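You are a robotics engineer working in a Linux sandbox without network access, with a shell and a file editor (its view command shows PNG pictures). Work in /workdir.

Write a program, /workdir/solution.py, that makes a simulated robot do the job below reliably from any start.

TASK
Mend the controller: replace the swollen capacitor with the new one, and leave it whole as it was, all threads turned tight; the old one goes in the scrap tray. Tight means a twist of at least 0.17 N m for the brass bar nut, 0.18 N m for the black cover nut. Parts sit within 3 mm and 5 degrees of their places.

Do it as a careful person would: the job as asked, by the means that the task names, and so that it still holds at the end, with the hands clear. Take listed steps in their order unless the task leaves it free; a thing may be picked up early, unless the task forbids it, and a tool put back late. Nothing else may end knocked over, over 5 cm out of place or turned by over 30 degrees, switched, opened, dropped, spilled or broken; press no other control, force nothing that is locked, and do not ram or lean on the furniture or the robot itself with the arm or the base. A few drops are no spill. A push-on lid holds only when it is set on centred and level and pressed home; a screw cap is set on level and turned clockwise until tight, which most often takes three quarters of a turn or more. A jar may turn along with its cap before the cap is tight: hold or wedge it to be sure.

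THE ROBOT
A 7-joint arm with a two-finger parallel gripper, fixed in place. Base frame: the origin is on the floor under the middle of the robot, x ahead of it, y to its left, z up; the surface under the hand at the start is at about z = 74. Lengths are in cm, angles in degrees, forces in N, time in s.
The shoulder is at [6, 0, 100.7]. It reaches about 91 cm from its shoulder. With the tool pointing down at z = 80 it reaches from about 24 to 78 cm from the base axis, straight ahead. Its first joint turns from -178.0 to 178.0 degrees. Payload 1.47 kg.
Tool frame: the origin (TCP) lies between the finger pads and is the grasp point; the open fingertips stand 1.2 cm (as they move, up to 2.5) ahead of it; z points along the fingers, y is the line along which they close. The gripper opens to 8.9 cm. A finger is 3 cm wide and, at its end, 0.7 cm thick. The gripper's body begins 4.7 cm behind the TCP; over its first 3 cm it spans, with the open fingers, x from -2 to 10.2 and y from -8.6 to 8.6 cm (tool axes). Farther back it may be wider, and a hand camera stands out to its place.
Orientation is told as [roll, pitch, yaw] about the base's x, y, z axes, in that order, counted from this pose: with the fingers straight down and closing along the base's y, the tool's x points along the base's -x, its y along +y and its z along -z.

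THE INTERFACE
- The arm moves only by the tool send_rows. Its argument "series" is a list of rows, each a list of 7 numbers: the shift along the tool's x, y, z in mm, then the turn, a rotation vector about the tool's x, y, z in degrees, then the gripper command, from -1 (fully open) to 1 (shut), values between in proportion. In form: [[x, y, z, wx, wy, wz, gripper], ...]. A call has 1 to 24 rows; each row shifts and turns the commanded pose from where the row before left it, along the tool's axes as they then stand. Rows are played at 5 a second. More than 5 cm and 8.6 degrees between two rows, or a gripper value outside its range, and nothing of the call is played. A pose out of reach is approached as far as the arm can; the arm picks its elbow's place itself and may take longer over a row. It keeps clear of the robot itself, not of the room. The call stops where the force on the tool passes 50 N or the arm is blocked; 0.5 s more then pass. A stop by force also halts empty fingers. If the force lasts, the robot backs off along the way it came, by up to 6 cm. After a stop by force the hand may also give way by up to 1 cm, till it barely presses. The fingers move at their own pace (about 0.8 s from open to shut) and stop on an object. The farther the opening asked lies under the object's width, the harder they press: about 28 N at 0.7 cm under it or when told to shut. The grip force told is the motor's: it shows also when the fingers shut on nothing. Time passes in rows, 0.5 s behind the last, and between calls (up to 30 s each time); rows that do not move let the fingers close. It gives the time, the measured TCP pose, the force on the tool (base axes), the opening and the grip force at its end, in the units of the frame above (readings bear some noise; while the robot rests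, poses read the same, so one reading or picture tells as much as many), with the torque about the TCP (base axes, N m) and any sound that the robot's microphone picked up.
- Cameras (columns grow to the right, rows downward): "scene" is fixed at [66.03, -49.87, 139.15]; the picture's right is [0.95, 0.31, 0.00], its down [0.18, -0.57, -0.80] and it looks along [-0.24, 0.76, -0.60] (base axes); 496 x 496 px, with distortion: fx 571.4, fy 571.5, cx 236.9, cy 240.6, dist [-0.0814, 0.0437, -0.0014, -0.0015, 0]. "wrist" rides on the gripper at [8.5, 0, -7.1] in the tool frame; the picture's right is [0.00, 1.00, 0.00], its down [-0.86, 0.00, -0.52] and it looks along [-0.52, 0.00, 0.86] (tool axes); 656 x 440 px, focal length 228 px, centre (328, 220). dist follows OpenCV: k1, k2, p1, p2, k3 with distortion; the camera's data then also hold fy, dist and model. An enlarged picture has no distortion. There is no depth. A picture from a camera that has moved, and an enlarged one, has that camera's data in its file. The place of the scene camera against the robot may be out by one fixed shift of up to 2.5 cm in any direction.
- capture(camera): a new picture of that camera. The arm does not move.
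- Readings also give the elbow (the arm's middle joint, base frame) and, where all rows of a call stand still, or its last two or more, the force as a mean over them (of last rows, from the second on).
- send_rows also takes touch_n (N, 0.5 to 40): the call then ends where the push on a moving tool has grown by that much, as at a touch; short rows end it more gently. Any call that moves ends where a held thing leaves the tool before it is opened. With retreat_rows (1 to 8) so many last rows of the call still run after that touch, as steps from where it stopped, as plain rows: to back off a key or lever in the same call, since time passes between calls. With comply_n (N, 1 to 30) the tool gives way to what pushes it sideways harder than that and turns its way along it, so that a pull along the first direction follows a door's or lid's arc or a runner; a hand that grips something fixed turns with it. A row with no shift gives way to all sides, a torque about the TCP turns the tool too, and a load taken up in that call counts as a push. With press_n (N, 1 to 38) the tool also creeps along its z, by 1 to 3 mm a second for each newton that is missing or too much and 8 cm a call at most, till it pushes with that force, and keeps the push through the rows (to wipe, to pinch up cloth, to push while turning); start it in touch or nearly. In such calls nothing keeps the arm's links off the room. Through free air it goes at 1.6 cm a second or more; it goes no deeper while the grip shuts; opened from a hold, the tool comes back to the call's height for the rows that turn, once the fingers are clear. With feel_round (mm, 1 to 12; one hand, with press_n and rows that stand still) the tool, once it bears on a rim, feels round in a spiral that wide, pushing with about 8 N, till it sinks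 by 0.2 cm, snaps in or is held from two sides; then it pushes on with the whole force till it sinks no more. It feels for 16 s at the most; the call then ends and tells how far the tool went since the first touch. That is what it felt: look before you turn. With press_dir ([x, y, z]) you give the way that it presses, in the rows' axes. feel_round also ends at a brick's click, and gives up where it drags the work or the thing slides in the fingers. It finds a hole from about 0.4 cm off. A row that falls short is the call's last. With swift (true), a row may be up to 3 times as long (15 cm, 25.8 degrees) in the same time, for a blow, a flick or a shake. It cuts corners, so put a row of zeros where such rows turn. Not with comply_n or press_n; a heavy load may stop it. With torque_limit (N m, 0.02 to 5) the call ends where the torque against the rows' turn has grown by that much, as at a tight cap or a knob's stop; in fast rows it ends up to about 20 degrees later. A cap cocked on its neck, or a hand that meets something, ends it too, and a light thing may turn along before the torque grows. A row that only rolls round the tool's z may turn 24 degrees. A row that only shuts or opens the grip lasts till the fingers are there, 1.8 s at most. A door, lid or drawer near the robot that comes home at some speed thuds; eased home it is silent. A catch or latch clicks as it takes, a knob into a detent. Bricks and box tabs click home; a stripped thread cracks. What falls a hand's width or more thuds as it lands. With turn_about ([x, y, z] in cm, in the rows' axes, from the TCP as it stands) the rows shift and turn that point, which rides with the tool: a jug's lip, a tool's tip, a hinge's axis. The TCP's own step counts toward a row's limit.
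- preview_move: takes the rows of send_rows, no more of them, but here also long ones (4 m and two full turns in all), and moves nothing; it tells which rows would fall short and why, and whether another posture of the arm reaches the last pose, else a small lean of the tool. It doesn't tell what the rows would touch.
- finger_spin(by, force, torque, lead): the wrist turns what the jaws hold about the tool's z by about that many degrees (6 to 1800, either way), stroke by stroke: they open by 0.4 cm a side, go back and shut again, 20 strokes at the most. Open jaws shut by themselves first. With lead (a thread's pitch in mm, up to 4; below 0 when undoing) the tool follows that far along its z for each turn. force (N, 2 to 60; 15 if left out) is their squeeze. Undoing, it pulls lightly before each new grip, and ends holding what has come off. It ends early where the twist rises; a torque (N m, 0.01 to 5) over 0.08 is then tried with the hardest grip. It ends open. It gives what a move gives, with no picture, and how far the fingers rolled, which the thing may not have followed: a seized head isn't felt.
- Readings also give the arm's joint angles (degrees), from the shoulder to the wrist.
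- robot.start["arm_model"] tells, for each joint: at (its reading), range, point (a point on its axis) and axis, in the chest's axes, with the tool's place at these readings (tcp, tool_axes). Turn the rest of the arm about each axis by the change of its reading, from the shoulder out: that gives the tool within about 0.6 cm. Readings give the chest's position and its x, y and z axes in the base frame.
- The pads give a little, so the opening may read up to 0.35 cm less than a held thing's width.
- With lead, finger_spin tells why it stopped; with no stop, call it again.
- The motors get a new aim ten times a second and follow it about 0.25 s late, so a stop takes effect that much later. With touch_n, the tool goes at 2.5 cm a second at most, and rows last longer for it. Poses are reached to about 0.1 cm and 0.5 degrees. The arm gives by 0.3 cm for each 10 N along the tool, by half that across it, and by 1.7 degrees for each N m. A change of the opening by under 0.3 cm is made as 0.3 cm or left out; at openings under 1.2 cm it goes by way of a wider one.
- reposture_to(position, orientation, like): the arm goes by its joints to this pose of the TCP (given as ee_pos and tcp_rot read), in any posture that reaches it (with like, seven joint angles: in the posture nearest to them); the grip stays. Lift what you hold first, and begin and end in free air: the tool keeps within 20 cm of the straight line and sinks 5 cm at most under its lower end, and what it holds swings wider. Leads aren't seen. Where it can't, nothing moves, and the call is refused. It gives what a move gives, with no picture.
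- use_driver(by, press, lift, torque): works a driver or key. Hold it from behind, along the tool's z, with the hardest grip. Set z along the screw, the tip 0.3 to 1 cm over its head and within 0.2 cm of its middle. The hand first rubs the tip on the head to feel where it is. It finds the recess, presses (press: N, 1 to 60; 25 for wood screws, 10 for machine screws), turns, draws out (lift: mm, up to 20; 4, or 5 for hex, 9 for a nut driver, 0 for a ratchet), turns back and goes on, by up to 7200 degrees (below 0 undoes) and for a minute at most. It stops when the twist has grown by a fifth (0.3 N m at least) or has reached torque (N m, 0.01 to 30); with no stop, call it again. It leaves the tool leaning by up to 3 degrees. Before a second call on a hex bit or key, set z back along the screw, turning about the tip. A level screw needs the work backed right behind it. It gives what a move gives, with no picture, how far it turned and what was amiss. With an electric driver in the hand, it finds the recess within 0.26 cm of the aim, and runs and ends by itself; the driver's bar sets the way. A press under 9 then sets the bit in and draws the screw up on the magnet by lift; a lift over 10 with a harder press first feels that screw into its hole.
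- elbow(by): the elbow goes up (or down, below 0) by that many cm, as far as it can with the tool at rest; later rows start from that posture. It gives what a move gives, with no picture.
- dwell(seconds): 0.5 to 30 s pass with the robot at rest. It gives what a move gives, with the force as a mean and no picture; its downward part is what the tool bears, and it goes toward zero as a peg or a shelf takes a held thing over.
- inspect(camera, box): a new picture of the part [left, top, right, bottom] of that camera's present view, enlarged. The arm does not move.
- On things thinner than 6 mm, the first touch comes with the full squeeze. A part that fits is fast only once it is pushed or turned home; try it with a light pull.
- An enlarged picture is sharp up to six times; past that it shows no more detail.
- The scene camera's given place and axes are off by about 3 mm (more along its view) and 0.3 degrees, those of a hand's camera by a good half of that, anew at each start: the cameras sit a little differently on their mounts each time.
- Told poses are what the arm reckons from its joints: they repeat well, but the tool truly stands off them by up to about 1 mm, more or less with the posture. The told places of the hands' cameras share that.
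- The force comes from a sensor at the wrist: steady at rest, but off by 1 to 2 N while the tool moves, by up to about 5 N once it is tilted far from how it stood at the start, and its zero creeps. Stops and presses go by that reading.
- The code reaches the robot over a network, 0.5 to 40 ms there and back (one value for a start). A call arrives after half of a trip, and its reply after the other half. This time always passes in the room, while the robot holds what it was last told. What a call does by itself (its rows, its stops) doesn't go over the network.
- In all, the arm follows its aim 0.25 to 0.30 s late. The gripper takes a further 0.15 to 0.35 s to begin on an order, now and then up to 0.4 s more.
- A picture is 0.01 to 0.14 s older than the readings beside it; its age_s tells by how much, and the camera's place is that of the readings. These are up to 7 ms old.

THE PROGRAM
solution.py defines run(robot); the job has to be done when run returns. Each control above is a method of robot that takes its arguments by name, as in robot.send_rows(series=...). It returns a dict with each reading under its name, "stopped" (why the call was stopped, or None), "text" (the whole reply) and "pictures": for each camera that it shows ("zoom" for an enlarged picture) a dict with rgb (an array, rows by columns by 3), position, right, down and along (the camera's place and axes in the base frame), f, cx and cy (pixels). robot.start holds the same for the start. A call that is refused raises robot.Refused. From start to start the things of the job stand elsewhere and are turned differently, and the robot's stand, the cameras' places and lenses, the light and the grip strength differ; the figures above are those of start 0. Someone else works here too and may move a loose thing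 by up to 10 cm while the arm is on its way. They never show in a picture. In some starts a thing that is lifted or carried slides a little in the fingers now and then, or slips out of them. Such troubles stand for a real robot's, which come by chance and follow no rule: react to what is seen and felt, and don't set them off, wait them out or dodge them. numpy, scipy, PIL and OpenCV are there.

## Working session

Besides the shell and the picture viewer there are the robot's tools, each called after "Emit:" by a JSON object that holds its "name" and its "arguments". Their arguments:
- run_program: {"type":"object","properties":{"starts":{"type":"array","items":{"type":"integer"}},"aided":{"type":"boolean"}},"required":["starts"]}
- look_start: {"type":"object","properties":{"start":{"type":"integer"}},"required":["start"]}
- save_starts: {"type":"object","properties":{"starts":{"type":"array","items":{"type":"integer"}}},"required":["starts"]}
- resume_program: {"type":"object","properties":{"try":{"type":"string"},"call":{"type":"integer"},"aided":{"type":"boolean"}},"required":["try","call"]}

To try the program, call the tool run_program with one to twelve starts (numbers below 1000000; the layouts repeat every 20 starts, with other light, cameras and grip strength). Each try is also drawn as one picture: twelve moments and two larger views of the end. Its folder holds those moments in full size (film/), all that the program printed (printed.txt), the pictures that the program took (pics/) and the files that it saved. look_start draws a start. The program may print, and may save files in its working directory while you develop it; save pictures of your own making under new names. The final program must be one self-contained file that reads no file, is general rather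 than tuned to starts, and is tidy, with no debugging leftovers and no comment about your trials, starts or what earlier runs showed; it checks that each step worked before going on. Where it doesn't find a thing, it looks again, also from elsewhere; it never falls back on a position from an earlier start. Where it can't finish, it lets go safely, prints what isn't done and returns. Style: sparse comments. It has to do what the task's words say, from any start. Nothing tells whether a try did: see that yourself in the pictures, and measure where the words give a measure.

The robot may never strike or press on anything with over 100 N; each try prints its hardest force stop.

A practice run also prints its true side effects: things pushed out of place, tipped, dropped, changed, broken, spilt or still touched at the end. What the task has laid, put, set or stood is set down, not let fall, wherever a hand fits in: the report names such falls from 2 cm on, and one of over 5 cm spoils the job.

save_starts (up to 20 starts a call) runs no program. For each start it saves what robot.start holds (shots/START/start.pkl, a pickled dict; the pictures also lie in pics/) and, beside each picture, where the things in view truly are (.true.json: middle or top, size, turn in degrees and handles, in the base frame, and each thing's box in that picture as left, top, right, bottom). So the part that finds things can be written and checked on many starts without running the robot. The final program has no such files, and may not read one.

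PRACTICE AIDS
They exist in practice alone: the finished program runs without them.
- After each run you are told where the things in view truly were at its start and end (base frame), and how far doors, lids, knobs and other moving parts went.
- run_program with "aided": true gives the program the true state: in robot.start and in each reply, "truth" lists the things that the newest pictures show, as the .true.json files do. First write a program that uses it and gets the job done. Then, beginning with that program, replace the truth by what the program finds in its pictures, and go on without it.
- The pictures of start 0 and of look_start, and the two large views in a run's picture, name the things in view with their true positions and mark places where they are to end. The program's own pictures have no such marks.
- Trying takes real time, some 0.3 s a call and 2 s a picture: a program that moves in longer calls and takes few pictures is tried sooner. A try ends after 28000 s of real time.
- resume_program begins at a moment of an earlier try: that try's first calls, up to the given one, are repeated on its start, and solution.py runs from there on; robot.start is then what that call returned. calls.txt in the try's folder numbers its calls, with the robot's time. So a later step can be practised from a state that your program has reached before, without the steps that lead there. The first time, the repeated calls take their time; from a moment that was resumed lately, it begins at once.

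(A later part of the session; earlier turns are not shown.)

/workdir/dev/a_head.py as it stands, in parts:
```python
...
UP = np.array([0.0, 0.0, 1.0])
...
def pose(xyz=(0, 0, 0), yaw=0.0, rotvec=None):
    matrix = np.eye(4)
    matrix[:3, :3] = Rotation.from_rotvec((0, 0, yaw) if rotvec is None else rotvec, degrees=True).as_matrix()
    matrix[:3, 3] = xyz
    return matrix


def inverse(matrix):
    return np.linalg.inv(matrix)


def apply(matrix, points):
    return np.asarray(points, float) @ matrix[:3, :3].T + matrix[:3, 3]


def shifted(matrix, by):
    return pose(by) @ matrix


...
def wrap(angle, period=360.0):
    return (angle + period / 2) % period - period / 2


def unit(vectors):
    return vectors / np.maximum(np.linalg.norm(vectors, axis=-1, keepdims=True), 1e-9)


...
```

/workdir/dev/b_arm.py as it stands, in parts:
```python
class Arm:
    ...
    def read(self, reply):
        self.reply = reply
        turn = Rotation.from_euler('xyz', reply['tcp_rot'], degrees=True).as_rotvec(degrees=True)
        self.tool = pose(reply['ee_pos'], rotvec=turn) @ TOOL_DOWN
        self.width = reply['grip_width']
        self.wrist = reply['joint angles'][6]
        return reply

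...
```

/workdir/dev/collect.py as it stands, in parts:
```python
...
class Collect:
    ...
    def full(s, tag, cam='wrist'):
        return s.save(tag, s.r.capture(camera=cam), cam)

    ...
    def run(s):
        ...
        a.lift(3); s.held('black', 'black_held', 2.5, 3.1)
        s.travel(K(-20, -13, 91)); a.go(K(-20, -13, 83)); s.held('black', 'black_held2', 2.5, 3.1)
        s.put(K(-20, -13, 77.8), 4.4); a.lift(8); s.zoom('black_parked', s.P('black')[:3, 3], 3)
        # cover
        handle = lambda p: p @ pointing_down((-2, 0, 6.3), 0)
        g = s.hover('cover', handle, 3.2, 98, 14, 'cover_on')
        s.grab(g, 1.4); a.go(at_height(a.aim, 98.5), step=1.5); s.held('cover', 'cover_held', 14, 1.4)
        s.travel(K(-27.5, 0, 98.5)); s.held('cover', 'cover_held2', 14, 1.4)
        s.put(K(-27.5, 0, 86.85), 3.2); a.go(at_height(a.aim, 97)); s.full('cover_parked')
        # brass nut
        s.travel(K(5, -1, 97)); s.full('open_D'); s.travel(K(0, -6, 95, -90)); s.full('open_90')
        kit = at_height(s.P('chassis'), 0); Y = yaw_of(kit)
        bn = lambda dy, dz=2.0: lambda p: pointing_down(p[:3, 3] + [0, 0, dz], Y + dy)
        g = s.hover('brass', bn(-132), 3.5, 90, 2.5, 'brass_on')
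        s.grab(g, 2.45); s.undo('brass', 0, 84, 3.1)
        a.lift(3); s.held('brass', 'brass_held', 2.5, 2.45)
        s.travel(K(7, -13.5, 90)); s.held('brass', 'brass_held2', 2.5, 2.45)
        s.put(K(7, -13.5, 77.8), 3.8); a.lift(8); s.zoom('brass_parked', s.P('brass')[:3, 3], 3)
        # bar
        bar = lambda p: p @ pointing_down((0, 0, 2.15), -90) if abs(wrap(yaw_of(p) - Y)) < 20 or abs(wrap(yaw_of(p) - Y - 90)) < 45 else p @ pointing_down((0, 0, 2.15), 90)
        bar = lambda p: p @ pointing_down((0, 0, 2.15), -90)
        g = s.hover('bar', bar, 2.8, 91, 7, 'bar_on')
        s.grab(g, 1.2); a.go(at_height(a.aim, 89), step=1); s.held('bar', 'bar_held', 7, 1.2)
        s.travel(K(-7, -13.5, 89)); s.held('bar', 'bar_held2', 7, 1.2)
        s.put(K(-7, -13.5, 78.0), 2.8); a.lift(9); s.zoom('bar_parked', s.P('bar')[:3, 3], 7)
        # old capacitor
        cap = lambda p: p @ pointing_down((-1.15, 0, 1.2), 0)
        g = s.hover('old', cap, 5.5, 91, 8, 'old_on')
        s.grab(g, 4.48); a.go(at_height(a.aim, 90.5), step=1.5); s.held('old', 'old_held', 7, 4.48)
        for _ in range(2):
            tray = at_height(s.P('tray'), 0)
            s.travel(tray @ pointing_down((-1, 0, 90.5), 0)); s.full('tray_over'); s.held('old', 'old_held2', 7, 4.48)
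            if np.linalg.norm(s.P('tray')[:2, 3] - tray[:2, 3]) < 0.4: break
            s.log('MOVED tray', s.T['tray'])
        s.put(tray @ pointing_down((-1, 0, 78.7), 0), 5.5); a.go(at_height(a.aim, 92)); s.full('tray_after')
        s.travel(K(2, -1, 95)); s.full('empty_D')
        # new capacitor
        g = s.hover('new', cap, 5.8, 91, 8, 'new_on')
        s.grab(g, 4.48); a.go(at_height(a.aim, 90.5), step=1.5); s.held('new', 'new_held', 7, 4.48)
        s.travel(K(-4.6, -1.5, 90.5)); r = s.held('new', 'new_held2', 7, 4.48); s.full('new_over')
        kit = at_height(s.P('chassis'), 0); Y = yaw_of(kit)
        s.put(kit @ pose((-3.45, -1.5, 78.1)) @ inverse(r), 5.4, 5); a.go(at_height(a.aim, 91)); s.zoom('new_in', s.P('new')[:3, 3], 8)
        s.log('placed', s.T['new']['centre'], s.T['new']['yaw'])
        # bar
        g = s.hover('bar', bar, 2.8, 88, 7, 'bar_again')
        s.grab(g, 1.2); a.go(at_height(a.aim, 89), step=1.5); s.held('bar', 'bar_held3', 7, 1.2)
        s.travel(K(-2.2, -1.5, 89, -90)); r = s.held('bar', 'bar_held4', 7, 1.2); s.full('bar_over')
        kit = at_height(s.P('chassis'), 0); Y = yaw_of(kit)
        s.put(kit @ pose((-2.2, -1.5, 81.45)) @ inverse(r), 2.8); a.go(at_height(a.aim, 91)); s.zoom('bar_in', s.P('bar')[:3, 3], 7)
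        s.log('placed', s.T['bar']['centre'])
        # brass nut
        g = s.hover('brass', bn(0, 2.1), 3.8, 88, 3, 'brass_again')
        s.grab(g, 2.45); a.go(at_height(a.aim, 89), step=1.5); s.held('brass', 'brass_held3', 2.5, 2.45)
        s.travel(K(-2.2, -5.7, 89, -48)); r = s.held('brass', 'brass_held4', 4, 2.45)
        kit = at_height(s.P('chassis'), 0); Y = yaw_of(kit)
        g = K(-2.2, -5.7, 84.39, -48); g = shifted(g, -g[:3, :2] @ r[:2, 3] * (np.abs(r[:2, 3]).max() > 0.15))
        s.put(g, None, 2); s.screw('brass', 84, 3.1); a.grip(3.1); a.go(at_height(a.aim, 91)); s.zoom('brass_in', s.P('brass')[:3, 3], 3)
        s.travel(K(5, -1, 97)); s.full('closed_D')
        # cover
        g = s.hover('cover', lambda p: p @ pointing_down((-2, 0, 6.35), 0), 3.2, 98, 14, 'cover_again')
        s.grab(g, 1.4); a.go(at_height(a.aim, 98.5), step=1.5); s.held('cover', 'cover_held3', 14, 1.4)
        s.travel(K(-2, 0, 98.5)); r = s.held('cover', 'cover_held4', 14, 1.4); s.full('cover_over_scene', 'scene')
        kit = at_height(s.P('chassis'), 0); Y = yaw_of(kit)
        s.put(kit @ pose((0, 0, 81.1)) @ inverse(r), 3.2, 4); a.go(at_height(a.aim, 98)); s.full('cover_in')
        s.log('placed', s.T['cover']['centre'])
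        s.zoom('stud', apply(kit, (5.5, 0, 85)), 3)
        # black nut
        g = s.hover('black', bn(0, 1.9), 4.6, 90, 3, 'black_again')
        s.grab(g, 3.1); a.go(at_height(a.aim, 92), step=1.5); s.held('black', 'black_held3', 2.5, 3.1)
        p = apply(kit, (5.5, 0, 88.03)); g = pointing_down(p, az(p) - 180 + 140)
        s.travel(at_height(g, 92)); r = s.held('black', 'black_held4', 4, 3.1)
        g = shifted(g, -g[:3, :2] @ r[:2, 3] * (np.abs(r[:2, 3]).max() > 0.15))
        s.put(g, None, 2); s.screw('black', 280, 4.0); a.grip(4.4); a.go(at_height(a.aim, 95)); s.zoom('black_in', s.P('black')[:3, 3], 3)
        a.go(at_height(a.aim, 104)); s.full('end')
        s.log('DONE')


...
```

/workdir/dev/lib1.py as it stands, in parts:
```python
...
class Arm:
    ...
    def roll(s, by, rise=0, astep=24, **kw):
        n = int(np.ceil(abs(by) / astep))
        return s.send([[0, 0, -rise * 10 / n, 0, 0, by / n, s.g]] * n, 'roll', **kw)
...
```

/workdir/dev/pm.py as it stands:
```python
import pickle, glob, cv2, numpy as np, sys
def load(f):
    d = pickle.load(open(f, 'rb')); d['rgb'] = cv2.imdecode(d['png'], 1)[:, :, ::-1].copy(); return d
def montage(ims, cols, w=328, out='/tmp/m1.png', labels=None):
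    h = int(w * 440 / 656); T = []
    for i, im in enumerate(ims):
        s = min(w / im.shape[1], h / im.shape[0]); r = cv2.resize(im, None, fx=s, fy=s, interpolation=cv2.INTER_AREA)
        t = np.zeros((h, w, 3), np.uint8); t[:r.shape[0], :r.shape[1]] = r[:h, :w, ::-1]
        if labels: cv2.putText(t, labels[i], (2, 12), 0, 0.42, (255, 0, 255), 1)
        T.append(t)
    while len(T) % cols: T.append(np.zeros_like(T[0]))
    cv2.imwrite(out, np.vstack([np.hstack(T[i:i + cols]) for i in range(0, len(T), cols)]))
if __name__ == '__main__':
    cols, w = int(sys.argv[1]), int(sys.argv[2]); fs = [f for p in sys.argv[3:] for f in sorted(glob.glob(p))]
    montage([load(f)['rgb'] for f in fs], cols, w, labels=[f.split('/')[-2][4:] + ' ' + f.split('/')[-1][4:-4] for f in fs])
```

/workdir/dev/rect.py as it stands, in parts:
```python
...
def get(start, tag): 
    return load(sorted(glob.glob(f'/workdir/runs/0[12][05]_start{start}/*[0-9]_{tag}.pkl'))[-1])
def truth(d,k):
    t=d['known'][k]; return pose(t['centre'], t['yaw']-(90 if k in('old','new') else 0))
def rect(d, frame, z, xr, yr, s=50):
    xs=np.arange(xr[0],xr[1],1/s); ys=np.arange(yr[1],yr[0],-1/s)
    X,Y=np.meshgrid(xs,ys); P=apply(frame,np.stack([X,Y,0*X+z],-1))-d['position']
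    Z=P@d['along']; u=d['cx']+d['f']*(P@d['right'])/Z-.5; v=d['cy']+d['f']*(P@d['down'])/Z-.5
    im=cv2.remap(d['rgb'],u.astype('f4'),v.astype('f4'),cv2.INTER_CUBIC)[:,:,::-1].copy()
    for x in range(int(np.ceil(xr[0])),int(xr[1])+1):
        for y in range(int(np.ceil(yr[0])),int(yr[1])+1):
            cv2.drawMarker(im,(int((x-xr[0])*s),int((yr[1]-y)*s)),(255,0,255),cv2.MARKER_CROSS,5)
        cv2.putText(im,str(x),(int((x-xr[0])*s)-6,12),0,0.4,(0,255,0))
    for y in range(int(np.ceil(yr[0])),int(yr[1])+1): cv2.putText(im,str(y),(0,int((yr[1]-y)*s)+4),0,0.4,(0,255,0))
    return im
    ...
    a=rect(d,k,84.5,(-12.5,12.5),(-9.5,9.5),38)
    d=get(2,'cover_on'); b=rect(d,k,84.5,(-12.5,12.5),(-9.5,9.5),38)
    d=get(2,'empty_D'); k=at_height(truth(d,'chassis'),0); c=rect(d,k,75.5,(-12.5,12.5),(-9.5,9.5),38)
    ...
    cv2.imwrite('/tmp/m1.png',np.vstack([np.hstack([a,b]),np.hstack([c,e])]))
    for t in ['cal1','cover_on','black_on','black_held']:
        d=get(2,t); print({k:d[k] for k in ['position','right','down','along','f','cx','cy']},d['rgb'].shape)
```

View /tmp/m1.png

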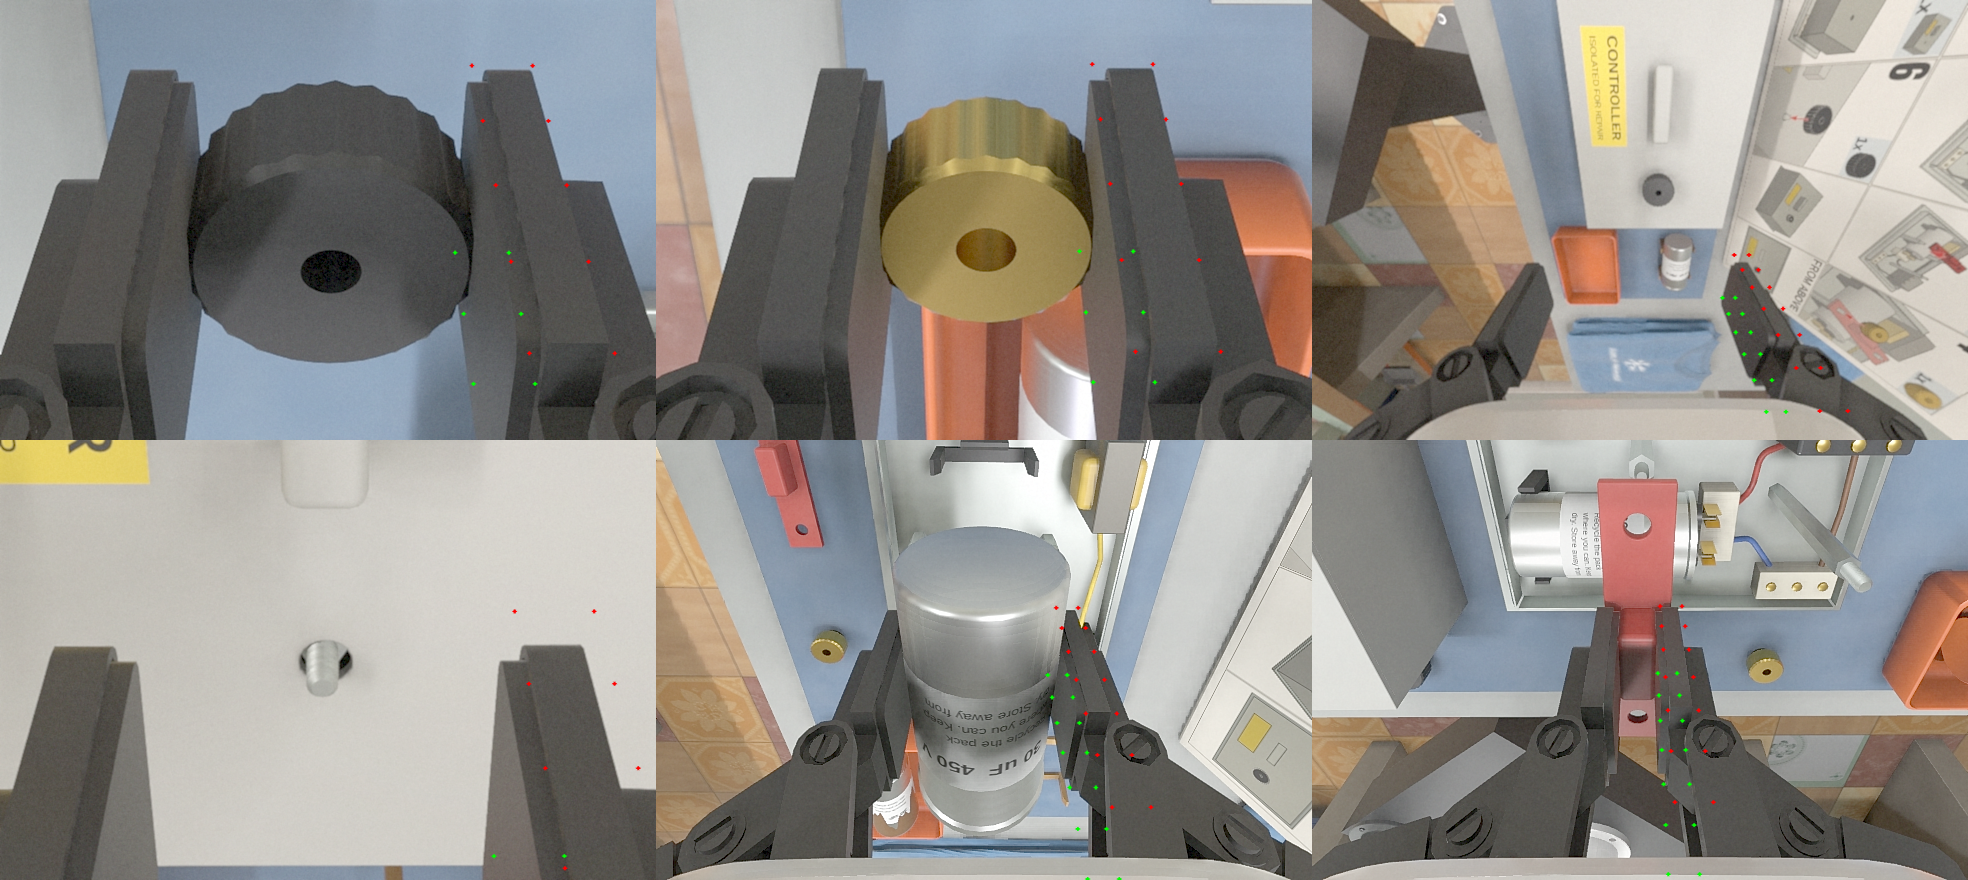

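```bash
cd /workdir && cat > dev/c_shape.py <<'EOF'


class Solid:
    """A prism over a convex outline, with samples of its edges and of its surface."""

    def __init__(self, corners, heights, frame=np.eye(4), colour=None, drawn=True):
        corners = np.c_[corners, np.zeros(len(corners))]
        sides = np.roll(corners, -1, 0) - corners
        outward = unit(np.cross(sides, UP))
        normals = np.vstack([outward, -UP, UP])
        self.normals = normals @ frame[:3, :3].T
        self.limits = np.r_[(outward * corners).sum(1), -heights[0], heights[1]] + self.normals @ frame[:3, 3]
        self.colour, self.drawn = colour, drawn

        ends = np.r_[0, np.cumsum(np.linalg.norm(sides, axis=1))]
        count = int(14 * np.sqrt(ends[-1]))
        stations = (np.arange(count) + 0.5) * ends[-1] / count
        side = np.searchsorted(ends, stations) - 1
        along = unit(sides)[side]
        ring = corners[side] + (stations - ends[side])[:, None] * along
        levels = np.linspace(*heights, int(np.ptp(heights) * count / ends[-1]) + 2)[1:-1]
        # An edge sample holds a point, the edge's direction and two normals. It shows if just one faces the eye.
        edges = [np.stack([ring + z * UP, along, along, -along], 1) for z in set(heights)]
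        edges += [np.stack([corners + z * UP, 0 * corners + UP, outward, np.roll(outward, 1, 0)], 1) for z in levels]
        self.edges = np.concatenate(edges) @ frame[:3, :3].T
        self.edges[:, 0] += frame[:3, 3]
        inner = (ring + 0.3 * (corners.mean(0) - ring))[::2]
        skin = [inner + z * UP for z in set(heights)] + [ring[::2] + z * UP for z in levels[1::3]]
        self.skin = apply(frame, np.concatenate(skin))

    def entry(self, starts, ways):
        """The share of each way after which it enters the solid, or infinity."""
        rates = ways @ self.normals.T + 1e-12
        shares = (self.limits - 0.02 - starts @ self.normals.T) / rates
        first = np.where(rates < 0, shares, 0).max(1).clip(0)
        last = np.where(rates > 0, shares, 1).min(1).clip(None, 1)
        return np.where(first < last, first, np.inf)

    def gap(self, points):
        return (points @ self.normals.T - self.limits).max(1)


def block(x, y, z, **options):
    (x0, x1), (y0, y1) = sorted(x), sorted(y)
    return Solid([(x0, y0), (x1, y0), (x1, y1), (x0, y1)], z, **options)


def drum(radius, z, centre=(0, 0), **options):
    angles = np.linspace(0, 2 * np.pi, 48, endpoint=False)
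    return Solid(centre + radius * np.c_[np.cos(angles), np.sin(angles)], z, **options)


def first_hit(bodies, starts, ends):
    """How far along each line the first of the bodies, given as (solids, pose), is met."""
    starts, ends = np.broadcast_arrays(starts, ends)
    shares = np.full(len(starts), np.inf)
    for solids, place in bodies:
        local, ways = apply(inverse(place), starts), (ends - starts) @ place[:3, :3]
        for solid in solids:
            shares = np.minimum(shares, solid.entry(local, ways))
    return shares
EOF
cat > dev/e_view.py <<'EOF'


class View:
    """A picture with its camera, and the bodies that are known to stand in its way."""

    def __init__(self, picture, correction=(0, 0, 0), screens=()):
        self.lens = np.array([[picture['f'], 0, picture['cx'] - 0.5],
                              [0, picture.get('fy', picture['f']), picture['cy'] - 0.5], [0, 0, 1]])
        self.rgb = np.ascontiguousarray(picture['rgb'], np.uint8)
        if picture.get('dist') is not None:
            self.rgb = cv2.undistort(self.rgb, self.lens, np.asarray(picture['dist'], float))
        self.eye = np.add(picture['position'], correction)
        self.axes = np.array([picture['right'], picture['down'], picture['along']])
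        self.screens = list(screens)
        self.tone = np.sqrt(self.rgb.astype(np.float32) + 4)
        self.hsv = cv2.cvtColor(cv2.blur(self.rgb.astype(np.float32) / 255, (3, 3)), cv2.COLOR_RGB2HSV)

    def project(self, points):
        pixels = (points - self.eye) @ (self.lens @ self.axes).T
        return pixels[..., :2] / np.maximum(pixels[..., 2:], 1e-3)

    def rays(self, pixels):
        return unit(np.c_[pixels, np.ones(len(pixels))] @ inverse(self.lens @ self.axes).T)

    def pixel_size(self, point):
        return max((point - self.eye) @ self.axes[2], 1) / self.lens[0, 0]

    def lookup(self, image, points, *layers):
        pixels = np.rint(self.project(points)).astype(int)
        return image[(pixels[..., 1].clip(0, image.shape[0] - 1), pixels[..., 0].clip(0, image.shape[1] - 1), *layers)]

    def shows(self, points, *bodies):
        pixels = self.project(points)
        framed = np.all((pixels > 3) & (pixels < np.array(self.rgb.shape[1::-1]) - 4), axis=1)
        return framed & np.isinf(first_hit([*bodies, *self.screens], points, self.eye))

    def mask(self, colour):
        hues, saturations, values = COLOURS[colour]
        return ((wrap(self.hsv[..., 0] - hues[0] - 180) + 180 <= hues[1] - hues[0])
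                & (cv2.inRange(self.hsv, (0, saturations[0], values[0]), (361, saturations[1], values[1])) > 0))

    def outline(self, solids, place):
        """The visible edge samples of a body, and the directions across them."""
        edges = np.concatenate([solid.edges for solid in solids if solid.drawn]) @ place[:3, :3].T
        edges[:, 0] += place[:3, 3]
        edges = edges[np.einsum('nij,nj->ni', edges[:, 2:], self.eye - edges[:, 0]).prod(1) <= 0]
        edges = edges[self.shows(edges[:, 0], (solids, place))]
        return edges[:, 0], unit(np.cross(edges[:, 1], self.eye - edges[:, 0]))

    def edges_across(self, points, across, reach):
        """Offsets and strengths of the picture's edges along short lines across the samples."""
        pixel = self.pixel_size(points.mean(0))
        step = max(reach / 14, 0.6 * pixel)
        offsets = step * np.arange(-16, 17)
        along = unit(np.cross(across, self.eye - points))
        tone = cv2.GaussianBlur(self.tone, (0, 0), max(0.6, 0.5 * step / pixel))
        lines = points[:, None] + offsets[:, None] * across[:, None]
        profile = sum(cv2.remap(tone, self.project(lines + 1.5 * k * step * along[:, None]).astype(np.float32), None,
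                                cv2.INTER_LINEAR, borderMode=cv2.BORDER_REPLICATE) for k in (-1, 0, 1)) / 3
        slope = np.linalg.norm(profile[:, 2:] - profile[:, :-2], axis=2)
        before, here, after = slope[:, :-2], slope[:, 1:-1], slope[:, 2:]
        peak = (here > before) & (here >= after)
        fine = 0.5 * (after - before) / np.maximum(2 * here - before - after, 1e-6)
        return offsets[2:-2] + step * fine * peak, peak * here ** 2 / (here ** 2 + 0.6), pixel


def refine(solids, place, views, spread, frame=None, reach=0.5):
    """Fits a body's edges to the pictures. Spread tells how far it may shift and turn in the frame's axes."""
    frame = pose(place[:3, 3]) if frame is None else frame
    relative, state = inverse(frame) @ place, np.zeros(6)
    stiffness, support = np.diag(1 / np.square(spread)), 0.0
    for width in np.geomspace(reach / 2, 0.025, 7):
        slopes, offsets, strengths, widths = [], [], [], []
        for view in views:
            points, across = view.outline(solids, place)
            if len(points) < 12:
                continue
            offset, strength, pixel = view.edges_across(points, across, 3 * width)
            arms, across = apply(inverse(frame), points) - state[:3], across @ frame[:3, :3]
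            slopes.append(np.c_[across, np.radians(np.cross(arms, across))])
            offsets.append(offset)
            strengths.append(strength)
            widths.append(np.full(len(points), np.hypot(width, 0.6 * pixel)))
        if not slopes:
            return place, 0.0
        slopes, offsets, strengths, widths = map(np.concatenate, (slopes, offsets, strengths, widths))
        offsets += (slopes @ state)[:, None]
        for _ in range(5):
            votes = strengths * np.exp(-0.5 * ((offsets - (slopes @ state)[:, None]) / widths[:, None]) ** 2)
            weights = votes.max(1) / (3 * widths) ** 2
            targets = (votes ** 2 * offsets).sum(1) / ((votes ** 2).sum(1) + 1e-30)
            state = np.linalg.solve(slopes.T * weights @ slopes + stiffness, slopes.T @ (weights * targets))
        place, support = frame @ pose(state[:3], rotvec=state[3:]) @ relative, votes.max(1).mean()
    return place, support
EOF
cat > dev/models.py <<'EOF'
# parametric models for calibration
LIE = pose(rotvec=(0, 90, 0))
def tip_of(w): return np.interp(w,[0,2.4,3.2,4.5,6,7.5,8.9],[2.45,2.53,2.5,2.36,2.14,1.76,1.25])
PAR = dict(
 cover=dict(lx0=-7.5,lx1=1.5,ly0=-6.4,ly1=-3.0,hr=0.5,hx=5.5),
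 chassis=dict(tx0=-9.44,tx1=-4.72,ty0=4.6,ty1=6.36,th=4.37,cx0=4.7,cx1=9.57,cy0=3.23,cy1=6.8,ch=4.47,lx0=5.09,lx1=9.23,ly0=4.55,ly1=6.47,
              bx0=4.9,bx1=9.67,by0=-6.37,by1=-4.3,bh=2.2,kx0=1.03,kx1=3.0,ky0=-3.6,ky1=0.6,kh=2.2,px=11.6,py=8.6),
 black=dict(r=1.58,rt=1.48,hr=0.32,h0=0.5,ch=0.1,cr=0.9,ur=0.4), brass=dict(r=1.23,rt=1.15,hr=0.32,h0=0.5,ch=0.1,cr=0.8,ur=0.4),
 bar=dict(t=0.3,hr=0.42,hy=4.2,w=1.1,l=5.5,by=1.5),
 new=dict(x0=-5.0,x1=3.9,l0=-2.6,l1=1.9,r=2.25), old=dict(x0=-5.0,x1=3.9,l0=-2.6,r=2.25),
 tray=dict(a=8,b=5,h=3.5,t=0.3),
 hand=dict(y0=0.0,y1=0.17,y2=0.68,y3=1.15,px=1.4,fx=1.5,pz=0.15,fz=0.1,sz=2.4,sx=1.0),
)
def model(k, p=None, w=4.8):
    p = type('P', (), PAR[k] if p is None else p)
    if k == 'cover':
        return [block((-11, 11), (-8, 8), (0, 9), drawn=False), block((-11, 11), (-8, 8), (9, 9), colour='grey'), block((p.lx0, p.lx1), (p.ly0, p.ly1), (9, 9), colour='yellow'),
                block((-5, 1), (-0.7, 0.7), (9, 11.2), drawn=False), drum(p.hr, (9, 9), (p.hx, 0))]
    if k == 'chassis':
        return [block((-p.px, p.px), (-p.py, p.py), (0, 0.6), drawn=False), block((-p.px, p.px), (-p.py, p.py), (0.6, 0.6)),
                block((p.tx0, p.tx1), (p.ty0, p.ty1), (0.6, p.th)), block((p.cx0, p.cx1), (p.cy0, p.cy1), (0.6, p.ch)),
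                block((p.lx0, p.lx1), (p.ly0, p.ly1), (p.ch, p.ch)), block((p.bx0, p.bx1), (p.by0, p.by1), (0.6, p.bh)),
                block((p.kx0, p.kx1), (p.ky0, p.ky1), (0.6, p.kh))]
    if k in ('black', 'brass'):
        H = 2.0 if k == 'black' else 1.7
        return [drum(p.r, (p.h0 + p.ch - H / 2, H / 2 - p.ch)), drum(p.cr, (-H / 2, 0)), drum(p.hr, (H / 2, H / 2)), drum(p.ur, (-H / 2, -H / 2))]
    if k == 'bar':
        return [block((-p.w, p.w), (-p.l, p.l), (-1, -1 + p.t)), block((-.6, .6), (-p.by, p.by), (-1 + p.t, 1), drawn=False)] + [drum(p.hr, (-1 + p.t,) * 2, (0, y)) for y in (-p.hy, p.hy)]
    if k in ('new', 'old'):
        return [drum(p.r, (p.x0, p.x1), frame=LIE), drum(p.r, (p.l0,) * 2, frame=LIE)] + ([drum(p.r, (p.l1,) * 2, frame=LIE)] if k == 'new' else [])
    if k == 'tray':
        return [block((-p.a, p.a), (-p.b, p.b), (p.h, p.h))]
    if k == 'hand':
        t = tip_of(w); S = []
        for s in (-1, 1):
            y = lambda a, b: (s * (w / 2 + a), s * (w / 2 + b))
            S += [block((-p.px, p.px), y(p.y0, p.y1), (t - 4, t - p.pz)), block((-p.fx, p.fx), y(p.y1, p.y2), (t - 4, t - p.fz)), block((-p.sx, p.sx), y(p.y2, p.y3), (t - 5, t - p.sz))]
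        return S
def tpose(d, k):
    P = truth(d, k)
    return shifted(P, (0, 0, dict(cover=-5.6, chassis=-5.2, tray=-1.7).get(k, 0)))
EOF
cat > dev/vd.py <<'EOF'
import sys; sys.path.insert(0,'/workdir/dev')
from rect import *
for f in ['c_shape','e_view','models']: exec(open(f'/workdir/dev/{f}.py').read())
np.set_printoptions(precision=3,suppress=True,linewidth=200)
STARTS=[1,2,3,4,5,6,7,8,9,10,11,12,13,15]
def has(st,tag): return bool(glob.glob(f'/workdir/runs/0[12][05]_start{st}/*[0-9]_{tag}.pkl'))
def draw(view,bodies,gamma=0.7,im=None):
    im=(255*(view.rgb/255.)**gamma).astype('u1') if im is None else im
    for (S,P),c in zip(bodies,[(0,255,0),(255,0,255),(0,255,255),(255,0,0)]*4):
        pts,_=view.outline(S,P)
        for u in view.project(pts): cv2.circle(im,(int(u[0]*16),int(u[1]*16)),14,c,-1,cv2.LINE_AA,4)
    return im
EOF
cat > /tmp/t.py <<'EOF'
import sys; sys.path.insert(0,'/workdir/dev')
from vd import *
import time
ims=[]
for st in STARTS:
    out=[]
    for tag in ['black_parked','stud','black_held2','brass_held3','cal0','cal1']:
        if not has(st,tag): continue
        d=get(st,tag); v=View(d); S=model('hand',w=d['width']); t=time.time()
        P,s=refine(S,d['tool'],[v],[.3,.3,.3,.01,.01,.01],d['tool'],0.6)
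        out.append(str((inverse(P)@d['tool'])[:3,3].round(2))+' %.2f'%s)
        if st==3: ims.append(draw(v,[(S,P)]))
    print(st,*out)
print(time.time()-t)
montage(ims,3,656)
EOF
python3 /tmp/t.py
```

```text
1 [-0.15  0.01  0.35] 0.52 [-0.03  0.05  0.21] 0.33 [-0.05  0.07  0.23] 0.36 [-0.08  0.05  0.26] 0.38 [-0.11  0.07  0.27] 0.33
2 [-0.19  0.01  0.02] 0.51 [-0.24 -0.01  0.14] 0.60 [-0.05  0.02 -0.1 ] 0.35 [-0.1   0.02 -0.11] 0.41 [-0.15  0.02 -0.04] 0.40 [-0.16 -0.02 -0.03] 0.37
3 [0.04 0.16 0.11] 0.56 [0.02 0.14 0.13] 0.63 [ 0.19  0.17 -0.02] 0.35 [0.13 0.16 0.03] 0.39 [ 0.16  0.17 -0.01] 0.41 [0.11 0.15 0.02] 0.33
4 [-0.21  0.12  0.05] 0.58 [-0.26  0.1   0.11] 0.66 [-0.1   0.08  0.04] 0.39 [-0.18  0.13  0.07] 0.47 [-0.15  0.15  0.09] 0.42 [-0.2   0.14  0.08] 0.41
5 [-0.07 -0.02  0.19] 0.58 [-0.11 -0.02  0.23] 0.63 [ 0.08 -0.04  0.15] 0.35 [0.03 0.   0.13] 0.42 [-0.04 -0.01  0.17] 0.41 [-0.07 -0.03  0.17] 0.39
6 [-0.12  0.03 -0.02] 0.58 [-0.    0.05 -0.1 ] 0.39 [-0.05  0.04 -0.05] 0.44 [-0.1   0.05 -0.03] 0.42
7 [ 0.02  0.06 -0.05] 0.51 [-0.03  0.09  0.02] 0.59 [ 0.14  0.06 -0.18] 0.31 [ 0.09  0.07 -0.13] 0.34 [ 0.05  0.09 -0.1 ] 0.36 [ 0.05  0.06 -0.03] 0.31
8 [-0.19  0.14  0.29] 0.43 [-0.14  0.18  0.15] 0.35 [-0.21  0.2   0.18] 0.40 [-0.23  0.19  0.18] 0.40 [-0.25  0.18  0.17] 0.36
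9 [-0.08  0.1  -0.01] 0.51 [-0.07  0.09 -0.01] 0.62 [ 0.13  0.08 -0.12] 0.34 [ 0.07  0.08 -0.21] 0.39 [ 0.03  0.05 -0.05] 0.38 [ 0.04  0.11 -0.  ] 0.33
10 [-0.2  -0.01  0.14] 0.57 [-0.2   0.    0.18] 0.66 [-0.08  0.02  0.07] 0.35 [-0.09 -0.01  0.07] 0.40 [-0.16 -0.03  0.12] 0.41 [-0.16  0.02  0.15] 0.38
11 [ 0.03  0.07 -0.03] 0.53 [-0.02  0.01  0.06] 0.63 [ 0.18  0.05 -0.13] 0.37 [ 0.08  0.05 -0.1 ] 0.44 [ 0.08  0.07 -0.05] 0.40 [ 0.05  0.05 -0.09] 0.40
12 [-0.13  0.06  0.06] 0.51 [-0.05  0.09  0.02] 0.35 [-0.12  0.06  0.01] 0.37 [-0.12  0.03  0.03] 0.31
13 [ 0.1  -0.06 -0.04] 0.54 [ 0.12 -0.09  0.04] 0.61 [ 0.29 -0.05 -0.17] 0.33 [ 0.3  -0.07 -0.13] 0.36 [ 0.14 -0.04 -0.1 ] 0.40 [ 0.13 -0.05 -0.08] 0.35
15 [-0.25 -0.01  0.06] 0.55 [-0.28 -0.01  0.08] 0.59 [-0.12 -0.02 -0.11] 0.34 [-0.19 -0.02 -0.11] 0.41 [-0.23 -0.01 -0.03] 0.40 [-0.19 -0.01 -0.  ] 0.36
0.03955841064453125
```

View /tmp/m1.png

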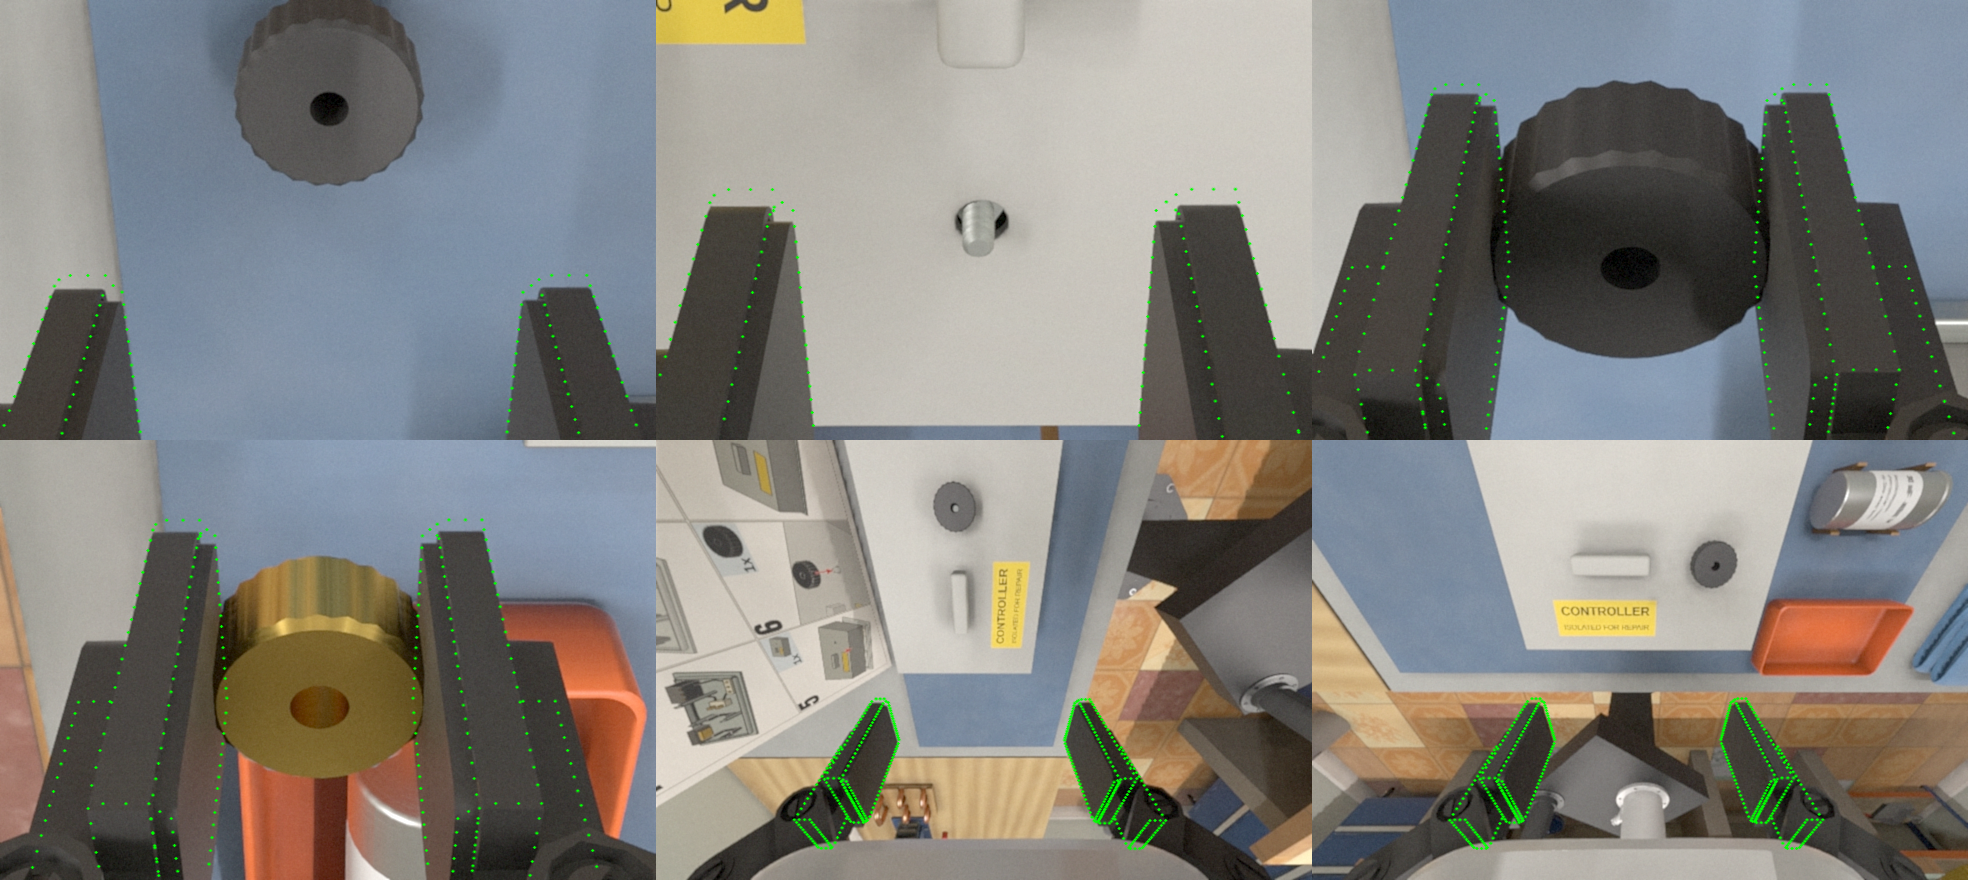

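```bash
cd /workdir && cat > dev/ba.py <<'EOF'
import sys; sys.path.insert(0,'/workdir/dev')
from vd import *
PAR['hand'].update(pz=0.35,fz=0.3,sz=1.9,sx=1.3,y3=1.2)
REST=[.06,.06,.01,.03,.03,.5]; CAP=[.06,.06,.04,.3,.3,.5]
GROUPS=[('cover',['cal0','cal1','cal2'],REST),('cover',['cover_on'],REST),('cover',['cover_parked','cover_again'],REST),('cover',['end'],REST),
 ('black',['cal0','cal1','cal2','black_on'],REST),('black',['black_again'],REST),('black',['black_in','end'],REST),
 ('chassis',['open_D','open_90'],REST),('chassis',['bar_on','bar_held','bar_held2','old_on'],REST),('chassis',['empty_D','new_over'],REST),('chassis',['bar_over','bar_held4','bar_held3'],REST),
 ('brass',['open_D','open_90','brass_on'],CAP),('brass',['brass_again'],CAP),('bar',['open_D','open_90'],CAP),('bar',['bar_on'],CAP),('bar',['bar_again'],REST),
 ('old',['old_on'],CAP),('new',['new_on','tray_after','cal1'],CAP),('new',['new_in'],CAP),('new',['new_held2'],CAP),('tray',['tray_after','cal1','cal2'],REST),
 ('hand',['black_parked'],None),('hand',['brass_parked'],None),('hand',['stud'],None),('hand',['cover_on'],None),('hand',['cal0'],None),('hand',['new_in'],None)]
names=[(k,p) for k in PAR for p in PAR[k]]; pi={n:i for i,n in enumerate(names)}; n=len(names)
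ci={}; 
for st in STARTS: ci[st]=n; n+=6
G=[]
for st in STARTS:
    for k,tags,sp in GROUPS:
        tags=[t for t in tags if has(st,t)]
        if not tags or (st==12 and tags[0] in('new_in','new_held2','bar_over','empty_D','bar_again')) or (st==1 and tags[0]=='black_parked') or (st==8 and tags[0]=='black_parked'): continue
        G.append((st,k,tags,sp,n,None if sp is None else tpose(get(st,tags[0]),k))); n+=6*(sp is not None)
x=np.zeros(n); prior=np.zeros(n); prior[:len(names)]=1/.2**2
for st in STARTS: prior[ci[st]:ci[st]+6]=1/np.square([.2,.2,.2,.15,.15,.15])
for st,k,tags,sp,i,P in G:
    if sp: prior[i:i+6]=1/np.square(sp)
P0={k:dict(v) for k,v in PAR.items()}
def camview(d,c):
    R=d['tool'][:3,:3]; v=View(d,R@c[:3]); v.axes=v.axes@pose(rotvec=R@c[3:])[:3,:3].T; return v
for width in [.2,.12,.08,.05,.035,.025,.025]:
    H=np.diag(prior); b=-prior*x
    par={k:{p:P0[k][p]+x[pi[k,p]] for p in P0[k]} for k in P0}
    cache={}; sup={}
    for st,k,tags,sp,i,P in G:
        for tag in tags:
            d=get(st,tag); v=camview(d,x[ci[st]:ci[st]+6]); w=round(d['width'],2) if k=='hand' else 0
            if (k,w) not in cache:
                S=model(k,par[k],w); E=np.concatenate([s.edges for s in S if s.drawn]); D=[]
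                for p in par[k]:
                    E2=np.concatenate([s.edges for s in model(k,dict(par[k],**{p:par[k][p]+1e-6}),w) if s.drawn])
                    D.append((E2[:,0]-E[:,0])/1e-6 if E2.shape==E.shape else 0*E[:,0])
                cache[k,w]=S,E,np.array(D)
            S,E,D=cache[k,w]
            if sp is None: place=d['tool']
            else:
                place=pose(P[:3,3]+x[i:i+3],rotvec=x[i+3:i+6])@pose(-P[:3,3])@P; v.screens=[(model('hand',par['hand'],d['width']),d['tool'])]
            e=E@place[:3,:3].T; e[:,0]+=place[:3,3]
            keep=np.where(np.einsum('nij,nj->ni',e[:,2:],v.eye-e[:,0]).prod(1)<=0)[0]; keep=keep[v.shows(e[keep,0],(S,place))]
            if len(keep)<10: continue
            pts=e[keep,0]; m=unit(np.cross(e[keep,1],v.eye-pts))
            off,stg,px=v.edges_across(pts,m,3*width); wd=np.hypot(width,.6*px)
            votes=stg*np.exp(-.5*(off/wd)**2); tg=(votes**2*off).sum(1)/((votes**2).sum(1)+1e-30); wt=votes.max(1)/(3*wd)**2
            sup.setdefault((k,tag),[]).append(votes.max(1).mean())
            R=d['tool'][:3,:3]
            J=[np.einsum('pnj,nj->np',D[:,keep],m@place[:3,:3]).clip(-3,3)]; idx=[pi[k,p] for p in par[k]]
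            if sp is not None:
                J+=[-m@R,-np.radians(np.cross(pts-v.eye,m))@R,m,np.radians(np.cross(pts-place[:3,3],m))]; idx+=list(range(ci[st],ci[st]+6))+list(range(i,i+6))
            J=np.hstack(J); H[np.ix_(idx,idx)]+=J.T*wt@J; b[idx]+=J.T@(wt*tg)
    dx=np.linalg.solve(H,b); x+=dx; print(width,np.abs(dx).max(),flush=True)
par={k:{p:round(float(P0[k][p]+x[pi[k,p]]),3) for p in P0[k]} for k in P0}
for k in par: print(k,par[k])
cams={st:x[ci[st]:ci[st]+6] for st in STARTS}
for st in STARTS: print(st,cams[st])
print(np.mean(list(cams.values()),0),np.std(list(cams.values()),0))
for k,tags,sp in GROUPS:
    if sp:
        X=np.array([np.r_[x[g[4]:g[4]+3]@g[5][:3,:3],x[g[4]+3:g[4]+6]] for g in G if g[1]==k and g[2][0]==tags[0]]); print(k,tags[0],X.mean(0),X.std(0),[round(float(np.mean(sup.get((k,t),0))),2) for t in tags])
pickle.dump((par,cams),open('/workdir/dev/ba.pkl','wb'))
EOF
time OMP_NUM_THREADS=1 python3 dev/ba.py
```

```text
0.2 0.3055725382864764
0.12 0.1923563297400595
0.08 0.15624927501439217
0.05 0.12095409853898947
0.035 0.09774429598704228
0.025 0.11422574915622548
0.025 0.10595152446377445
cover {'lx0': -7.479, 'lx1': 1.476, 'ly0': -6.472, 'ly1': -3.126, 'hr': 0.439, 'hx': 5.471}
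chassis {'tx0': -9.332, 'tx1': -4.629, 'ty0': 4.345, 'ty1': 6.264, 'th': 4.648, 'cx0': 4.624, 'cx1': 9.474, 'cy0': 3.054, 'cy1': 6.563, 'ch': 4.679, 'lx0': 5.048, 'lx1': 9.144, 'ly0': 4.344, 'ly1': 6.405, 'bx0': 5.033, 'bx1': 9.822, 'by0': -6.613, 'by1': -4.616, 'bh': 1.94, 'kx0': 1.083, 'kx1': 2.998, 'ky0': -3.575, 'ky1': 0.573, 'kh': 2.311, 'px': 11.541, 'py': 8.554}
black {'r': 1.591, 'rt': 1.48, 'hr': 0.302, 'h0': 0.629, 'ch': 0.087, 'cr': 0.9, 'ur': 0.4}
brass {'r': 1.234, 'rt': 1.15, 'hr': 0.318, 'h0': 0.371, 'ch': 0.147, 'cr': 0.8, 'ur': 0.4}
bar {'t': 0.289, 'hr': 0.398, 'hy': 4.216, 'w': 1.108, 'l': 5.518, 'by': 1.5}
new {'x0': -5.005, 'x1': 3.761, 'l0': -2.591, 'l1': 1.434, 'r': 2.268}
old {'x0': -5.02, 'x1': 3.895, 'l0': -2.599, 'r': 2.271}
tray {'a': 7.926, 'b': 4.902, 'h': 3.325, 't': 0.3}
hand {'y0': -0.028, 'y1': 0.107, 'y2': 0.698, 'y3': 1.154, 'px': 1.315, 'fx': 1.607, 'pz': 0.259, 'fz': 0.323, 'sz': 1.757, 'sx': 1.312}
1 [0.002 0.11  0.262 0.188 0.142 0.157]
2 [-0.05   0.024  0.123 -0.009  0.003  0.118]
3 [ 0.212  0.163  0.13  -0.18  -0.033  0.072]
4 [-0.032  0.172  0.095 -0.001 -0.121  0.055]
5 [ 0.051  0.023  0.178  0.116  0.066 -0.051]
6 [ 0.014  0.075 -0.041  0.164  0.073  0.141]
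7 [ 0.118  0.107 -0.03   0.051  0.067  0.017]
8 [-0.139  0.23   0.238  0.315 -0.023  0.005]
9 [ 0.162  0.074  0.028 -0.062 -0.118  0.343]
10 [-0.068  0.018  0.155 -0.011  0.012  0.029]
11 [ 0.202  0.033 -0.017 -0.084 -0.118 -0.073]
12 [-0.006  0.085  0.082  0.087  0.021 -0.074]
13 [ 0.229  0.044 -0.079  0.126  0.071  0.269]
15 [-0.089  0.038 -0.031  0.081 -0.116 -0.08 ]
[ 0.043  0.085  0.078  0.056 -0.005  0.066] [0.117 0.062 0.105 0.122 0.083 0.124]
cover cal0 [ 0.001  0.022 -0.001 -0.001  0.    -0.121] [0.037 0.066 0.002 0.001 0.001 0.249] [0.69, 0.74, 0.71]
cover cover_on [ 0.015  0.031 -0.    -0.001  0.001 -0.099] [0.051 0.066 0.002 0.002 0.002 0.262] [0.72]
cover cover_parked [-0.031  0.02  -0.001 -0.001 -0.    -0.003] [0.051 0.05  0.002 0.002 0.002 0.123] [0.74, 0.78]
cover end [-0.006  0.03   0.    -0.001  0.001 -0.166] [0.015 0.063 0.001 0.001 0.002 0.172] [0.69]
black cal0 [ 0.002  0.025  0.     0.     0.    -0.   ] [0.044 0.047 0.002 0.    0.    0.004] [0.75, 0.73, 0.74, 0.51]
black black_again [-0.008  0.028 -0.    -0.     0.     0.   ] [0.044 0.025 0.    0.    0.    0.003] [0.41]
black black_in [ 0.007  0.04   0.    -0.     0.    -0.001] [0.036 0.041 0.001 0.    0.    0.002] [0.47, 0.68]
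chassis open_D [-0.003  0.027  0.002 -0.002  0.001 -0.099] [0.058 0.072 0.001 0.001 0.001 0.27 ] [0.7, 0.65]
chassis bar_on [-0.007  0.033 -0.001  0.    -0.006  0.022] [0.039 0.064 0.005 0.005 0.004 0.273] [0.6, 0.64, 0.48, 0.53]
chassis empty_D [-0.042  0.024  0.    -0.001  0.001 -0.026] [0.045 0.069 0.001 0.001 0.002 0.257] [0.73, 0.39]
chassis bar_over [ 0.009  0.028 -0.001  0.002 -0.005  0.041] [0.052 0.059 0.005 0.005 0.002 0.245] [0.67, 0.66, 0.53]
brass open_D [ 0.006  0.023 -0.005  0.004  0.01   0.   ] [0.031 0.049 0.013 0.013 0.011 0.003] [0.65, 0.65, 0.58]
brass brass_again [ 0.002 -0.017  0.005  0.004 -0.006 -0.   ] [0.047 0.031 0.007 0.012 0.018 0.001] [0.56]
bar open_D [-0.004  0.004  0.001  0.    -0.    -0.073] [0.035 0.035 0.007 0.021 0.022 0.194] [0.64, 0.55]
bar bar_on [-0.016 -0.016  0.006 -0.002  0.013 -0.03 ] [0.052 0.034 0.007 0.03  0.02  0.221] [0.7]
bar bar_again [ 0.011  0.001  0.    -0.    -0.    -0.055] [0.064 0.028 0.001 0.001 0.001 0.143] [0.78]
old old_on [-0.     0.021 -0.     0.004  0.004 -0.141] [0.025 0.038 0.006 0.051 0.056 0.195] [0.49]
new new_on [-0.012 -0.     0.009 -0.016 -0.023 -0.062] [0.054 0.073 0.013 0.03  0.032 0.179] [0.5, 0.52, 0.62]
new new_in [-0.001  0.027  0.     0.003  0.003 -0.056] [0.035 0.052 0.007 0.026 0.026 0.147] [0.63]
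new new_held2 [ 0.008  0.023 -0.002 -0.026 -0.023  0.005] [0.016 0.043 0.014 0.051 0.054 0.108] [0.58]
tray tray_after [-0.005  0.06  -0.    -0.     0.001 -0.102] [0.045 0.084 0.002 0.001 0.001 0.148] [0.62, 0.71, 0.61]
real	1m34.932s
user	1m25.333s
sys	0m4.474s
```

```bash
cd /workdir && cat > /tmp/t.py <<'EOF'
import sys; sys.path.insert(0,'/workdir/dev')
from vd import *
par,cams=pickle.load(open('dev/ba.pkl','rb'))
def camview(d,c):
    R=d['tool'][:3,:3]; v=View(d,R@c[:3]); v.axes=v.axes@pose(rotvec=R@c[3:])[:3,:3].T; v.screens=[(model('hand',par['hand'],d['width']),d['tool'])]; return v
ims=[]; st=4
for k,tag in [('chassis','bar_on'),('chassis','old_on'),('chassis','open_90'),('chassis','bar_held2'),('new','new_on'),('new','new_held2'),('tray','tray_after'),('black','black_on'),('brass','brass_again')]:
    d=get(st,tag); v=camview(d,cams[st]); S=model(k,par[k])
    P,s=refine(S,tpose(d,k),[v],[.3,.3,.03,.01,.01,1],None,0.3); print(k,tag,s)
    ims.append(draw(v,[(S,P)]))
montage(ims,3,656)
EOF
python3 /tmp/t.py
```

```text
chassis bar_on 0.6835938365558191
chassis old_on 0.6056457496763598
chassis open_90 0.7238297685783517
chassis bar_held2 0.6127567928389378
new new_on 0.6116544767911771
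new new_held2 0.6375637425898315
tray tray_after 0.8400615951863812
black black_on 0.6506097295444883
brass brass_again 0.6373270180757202
```

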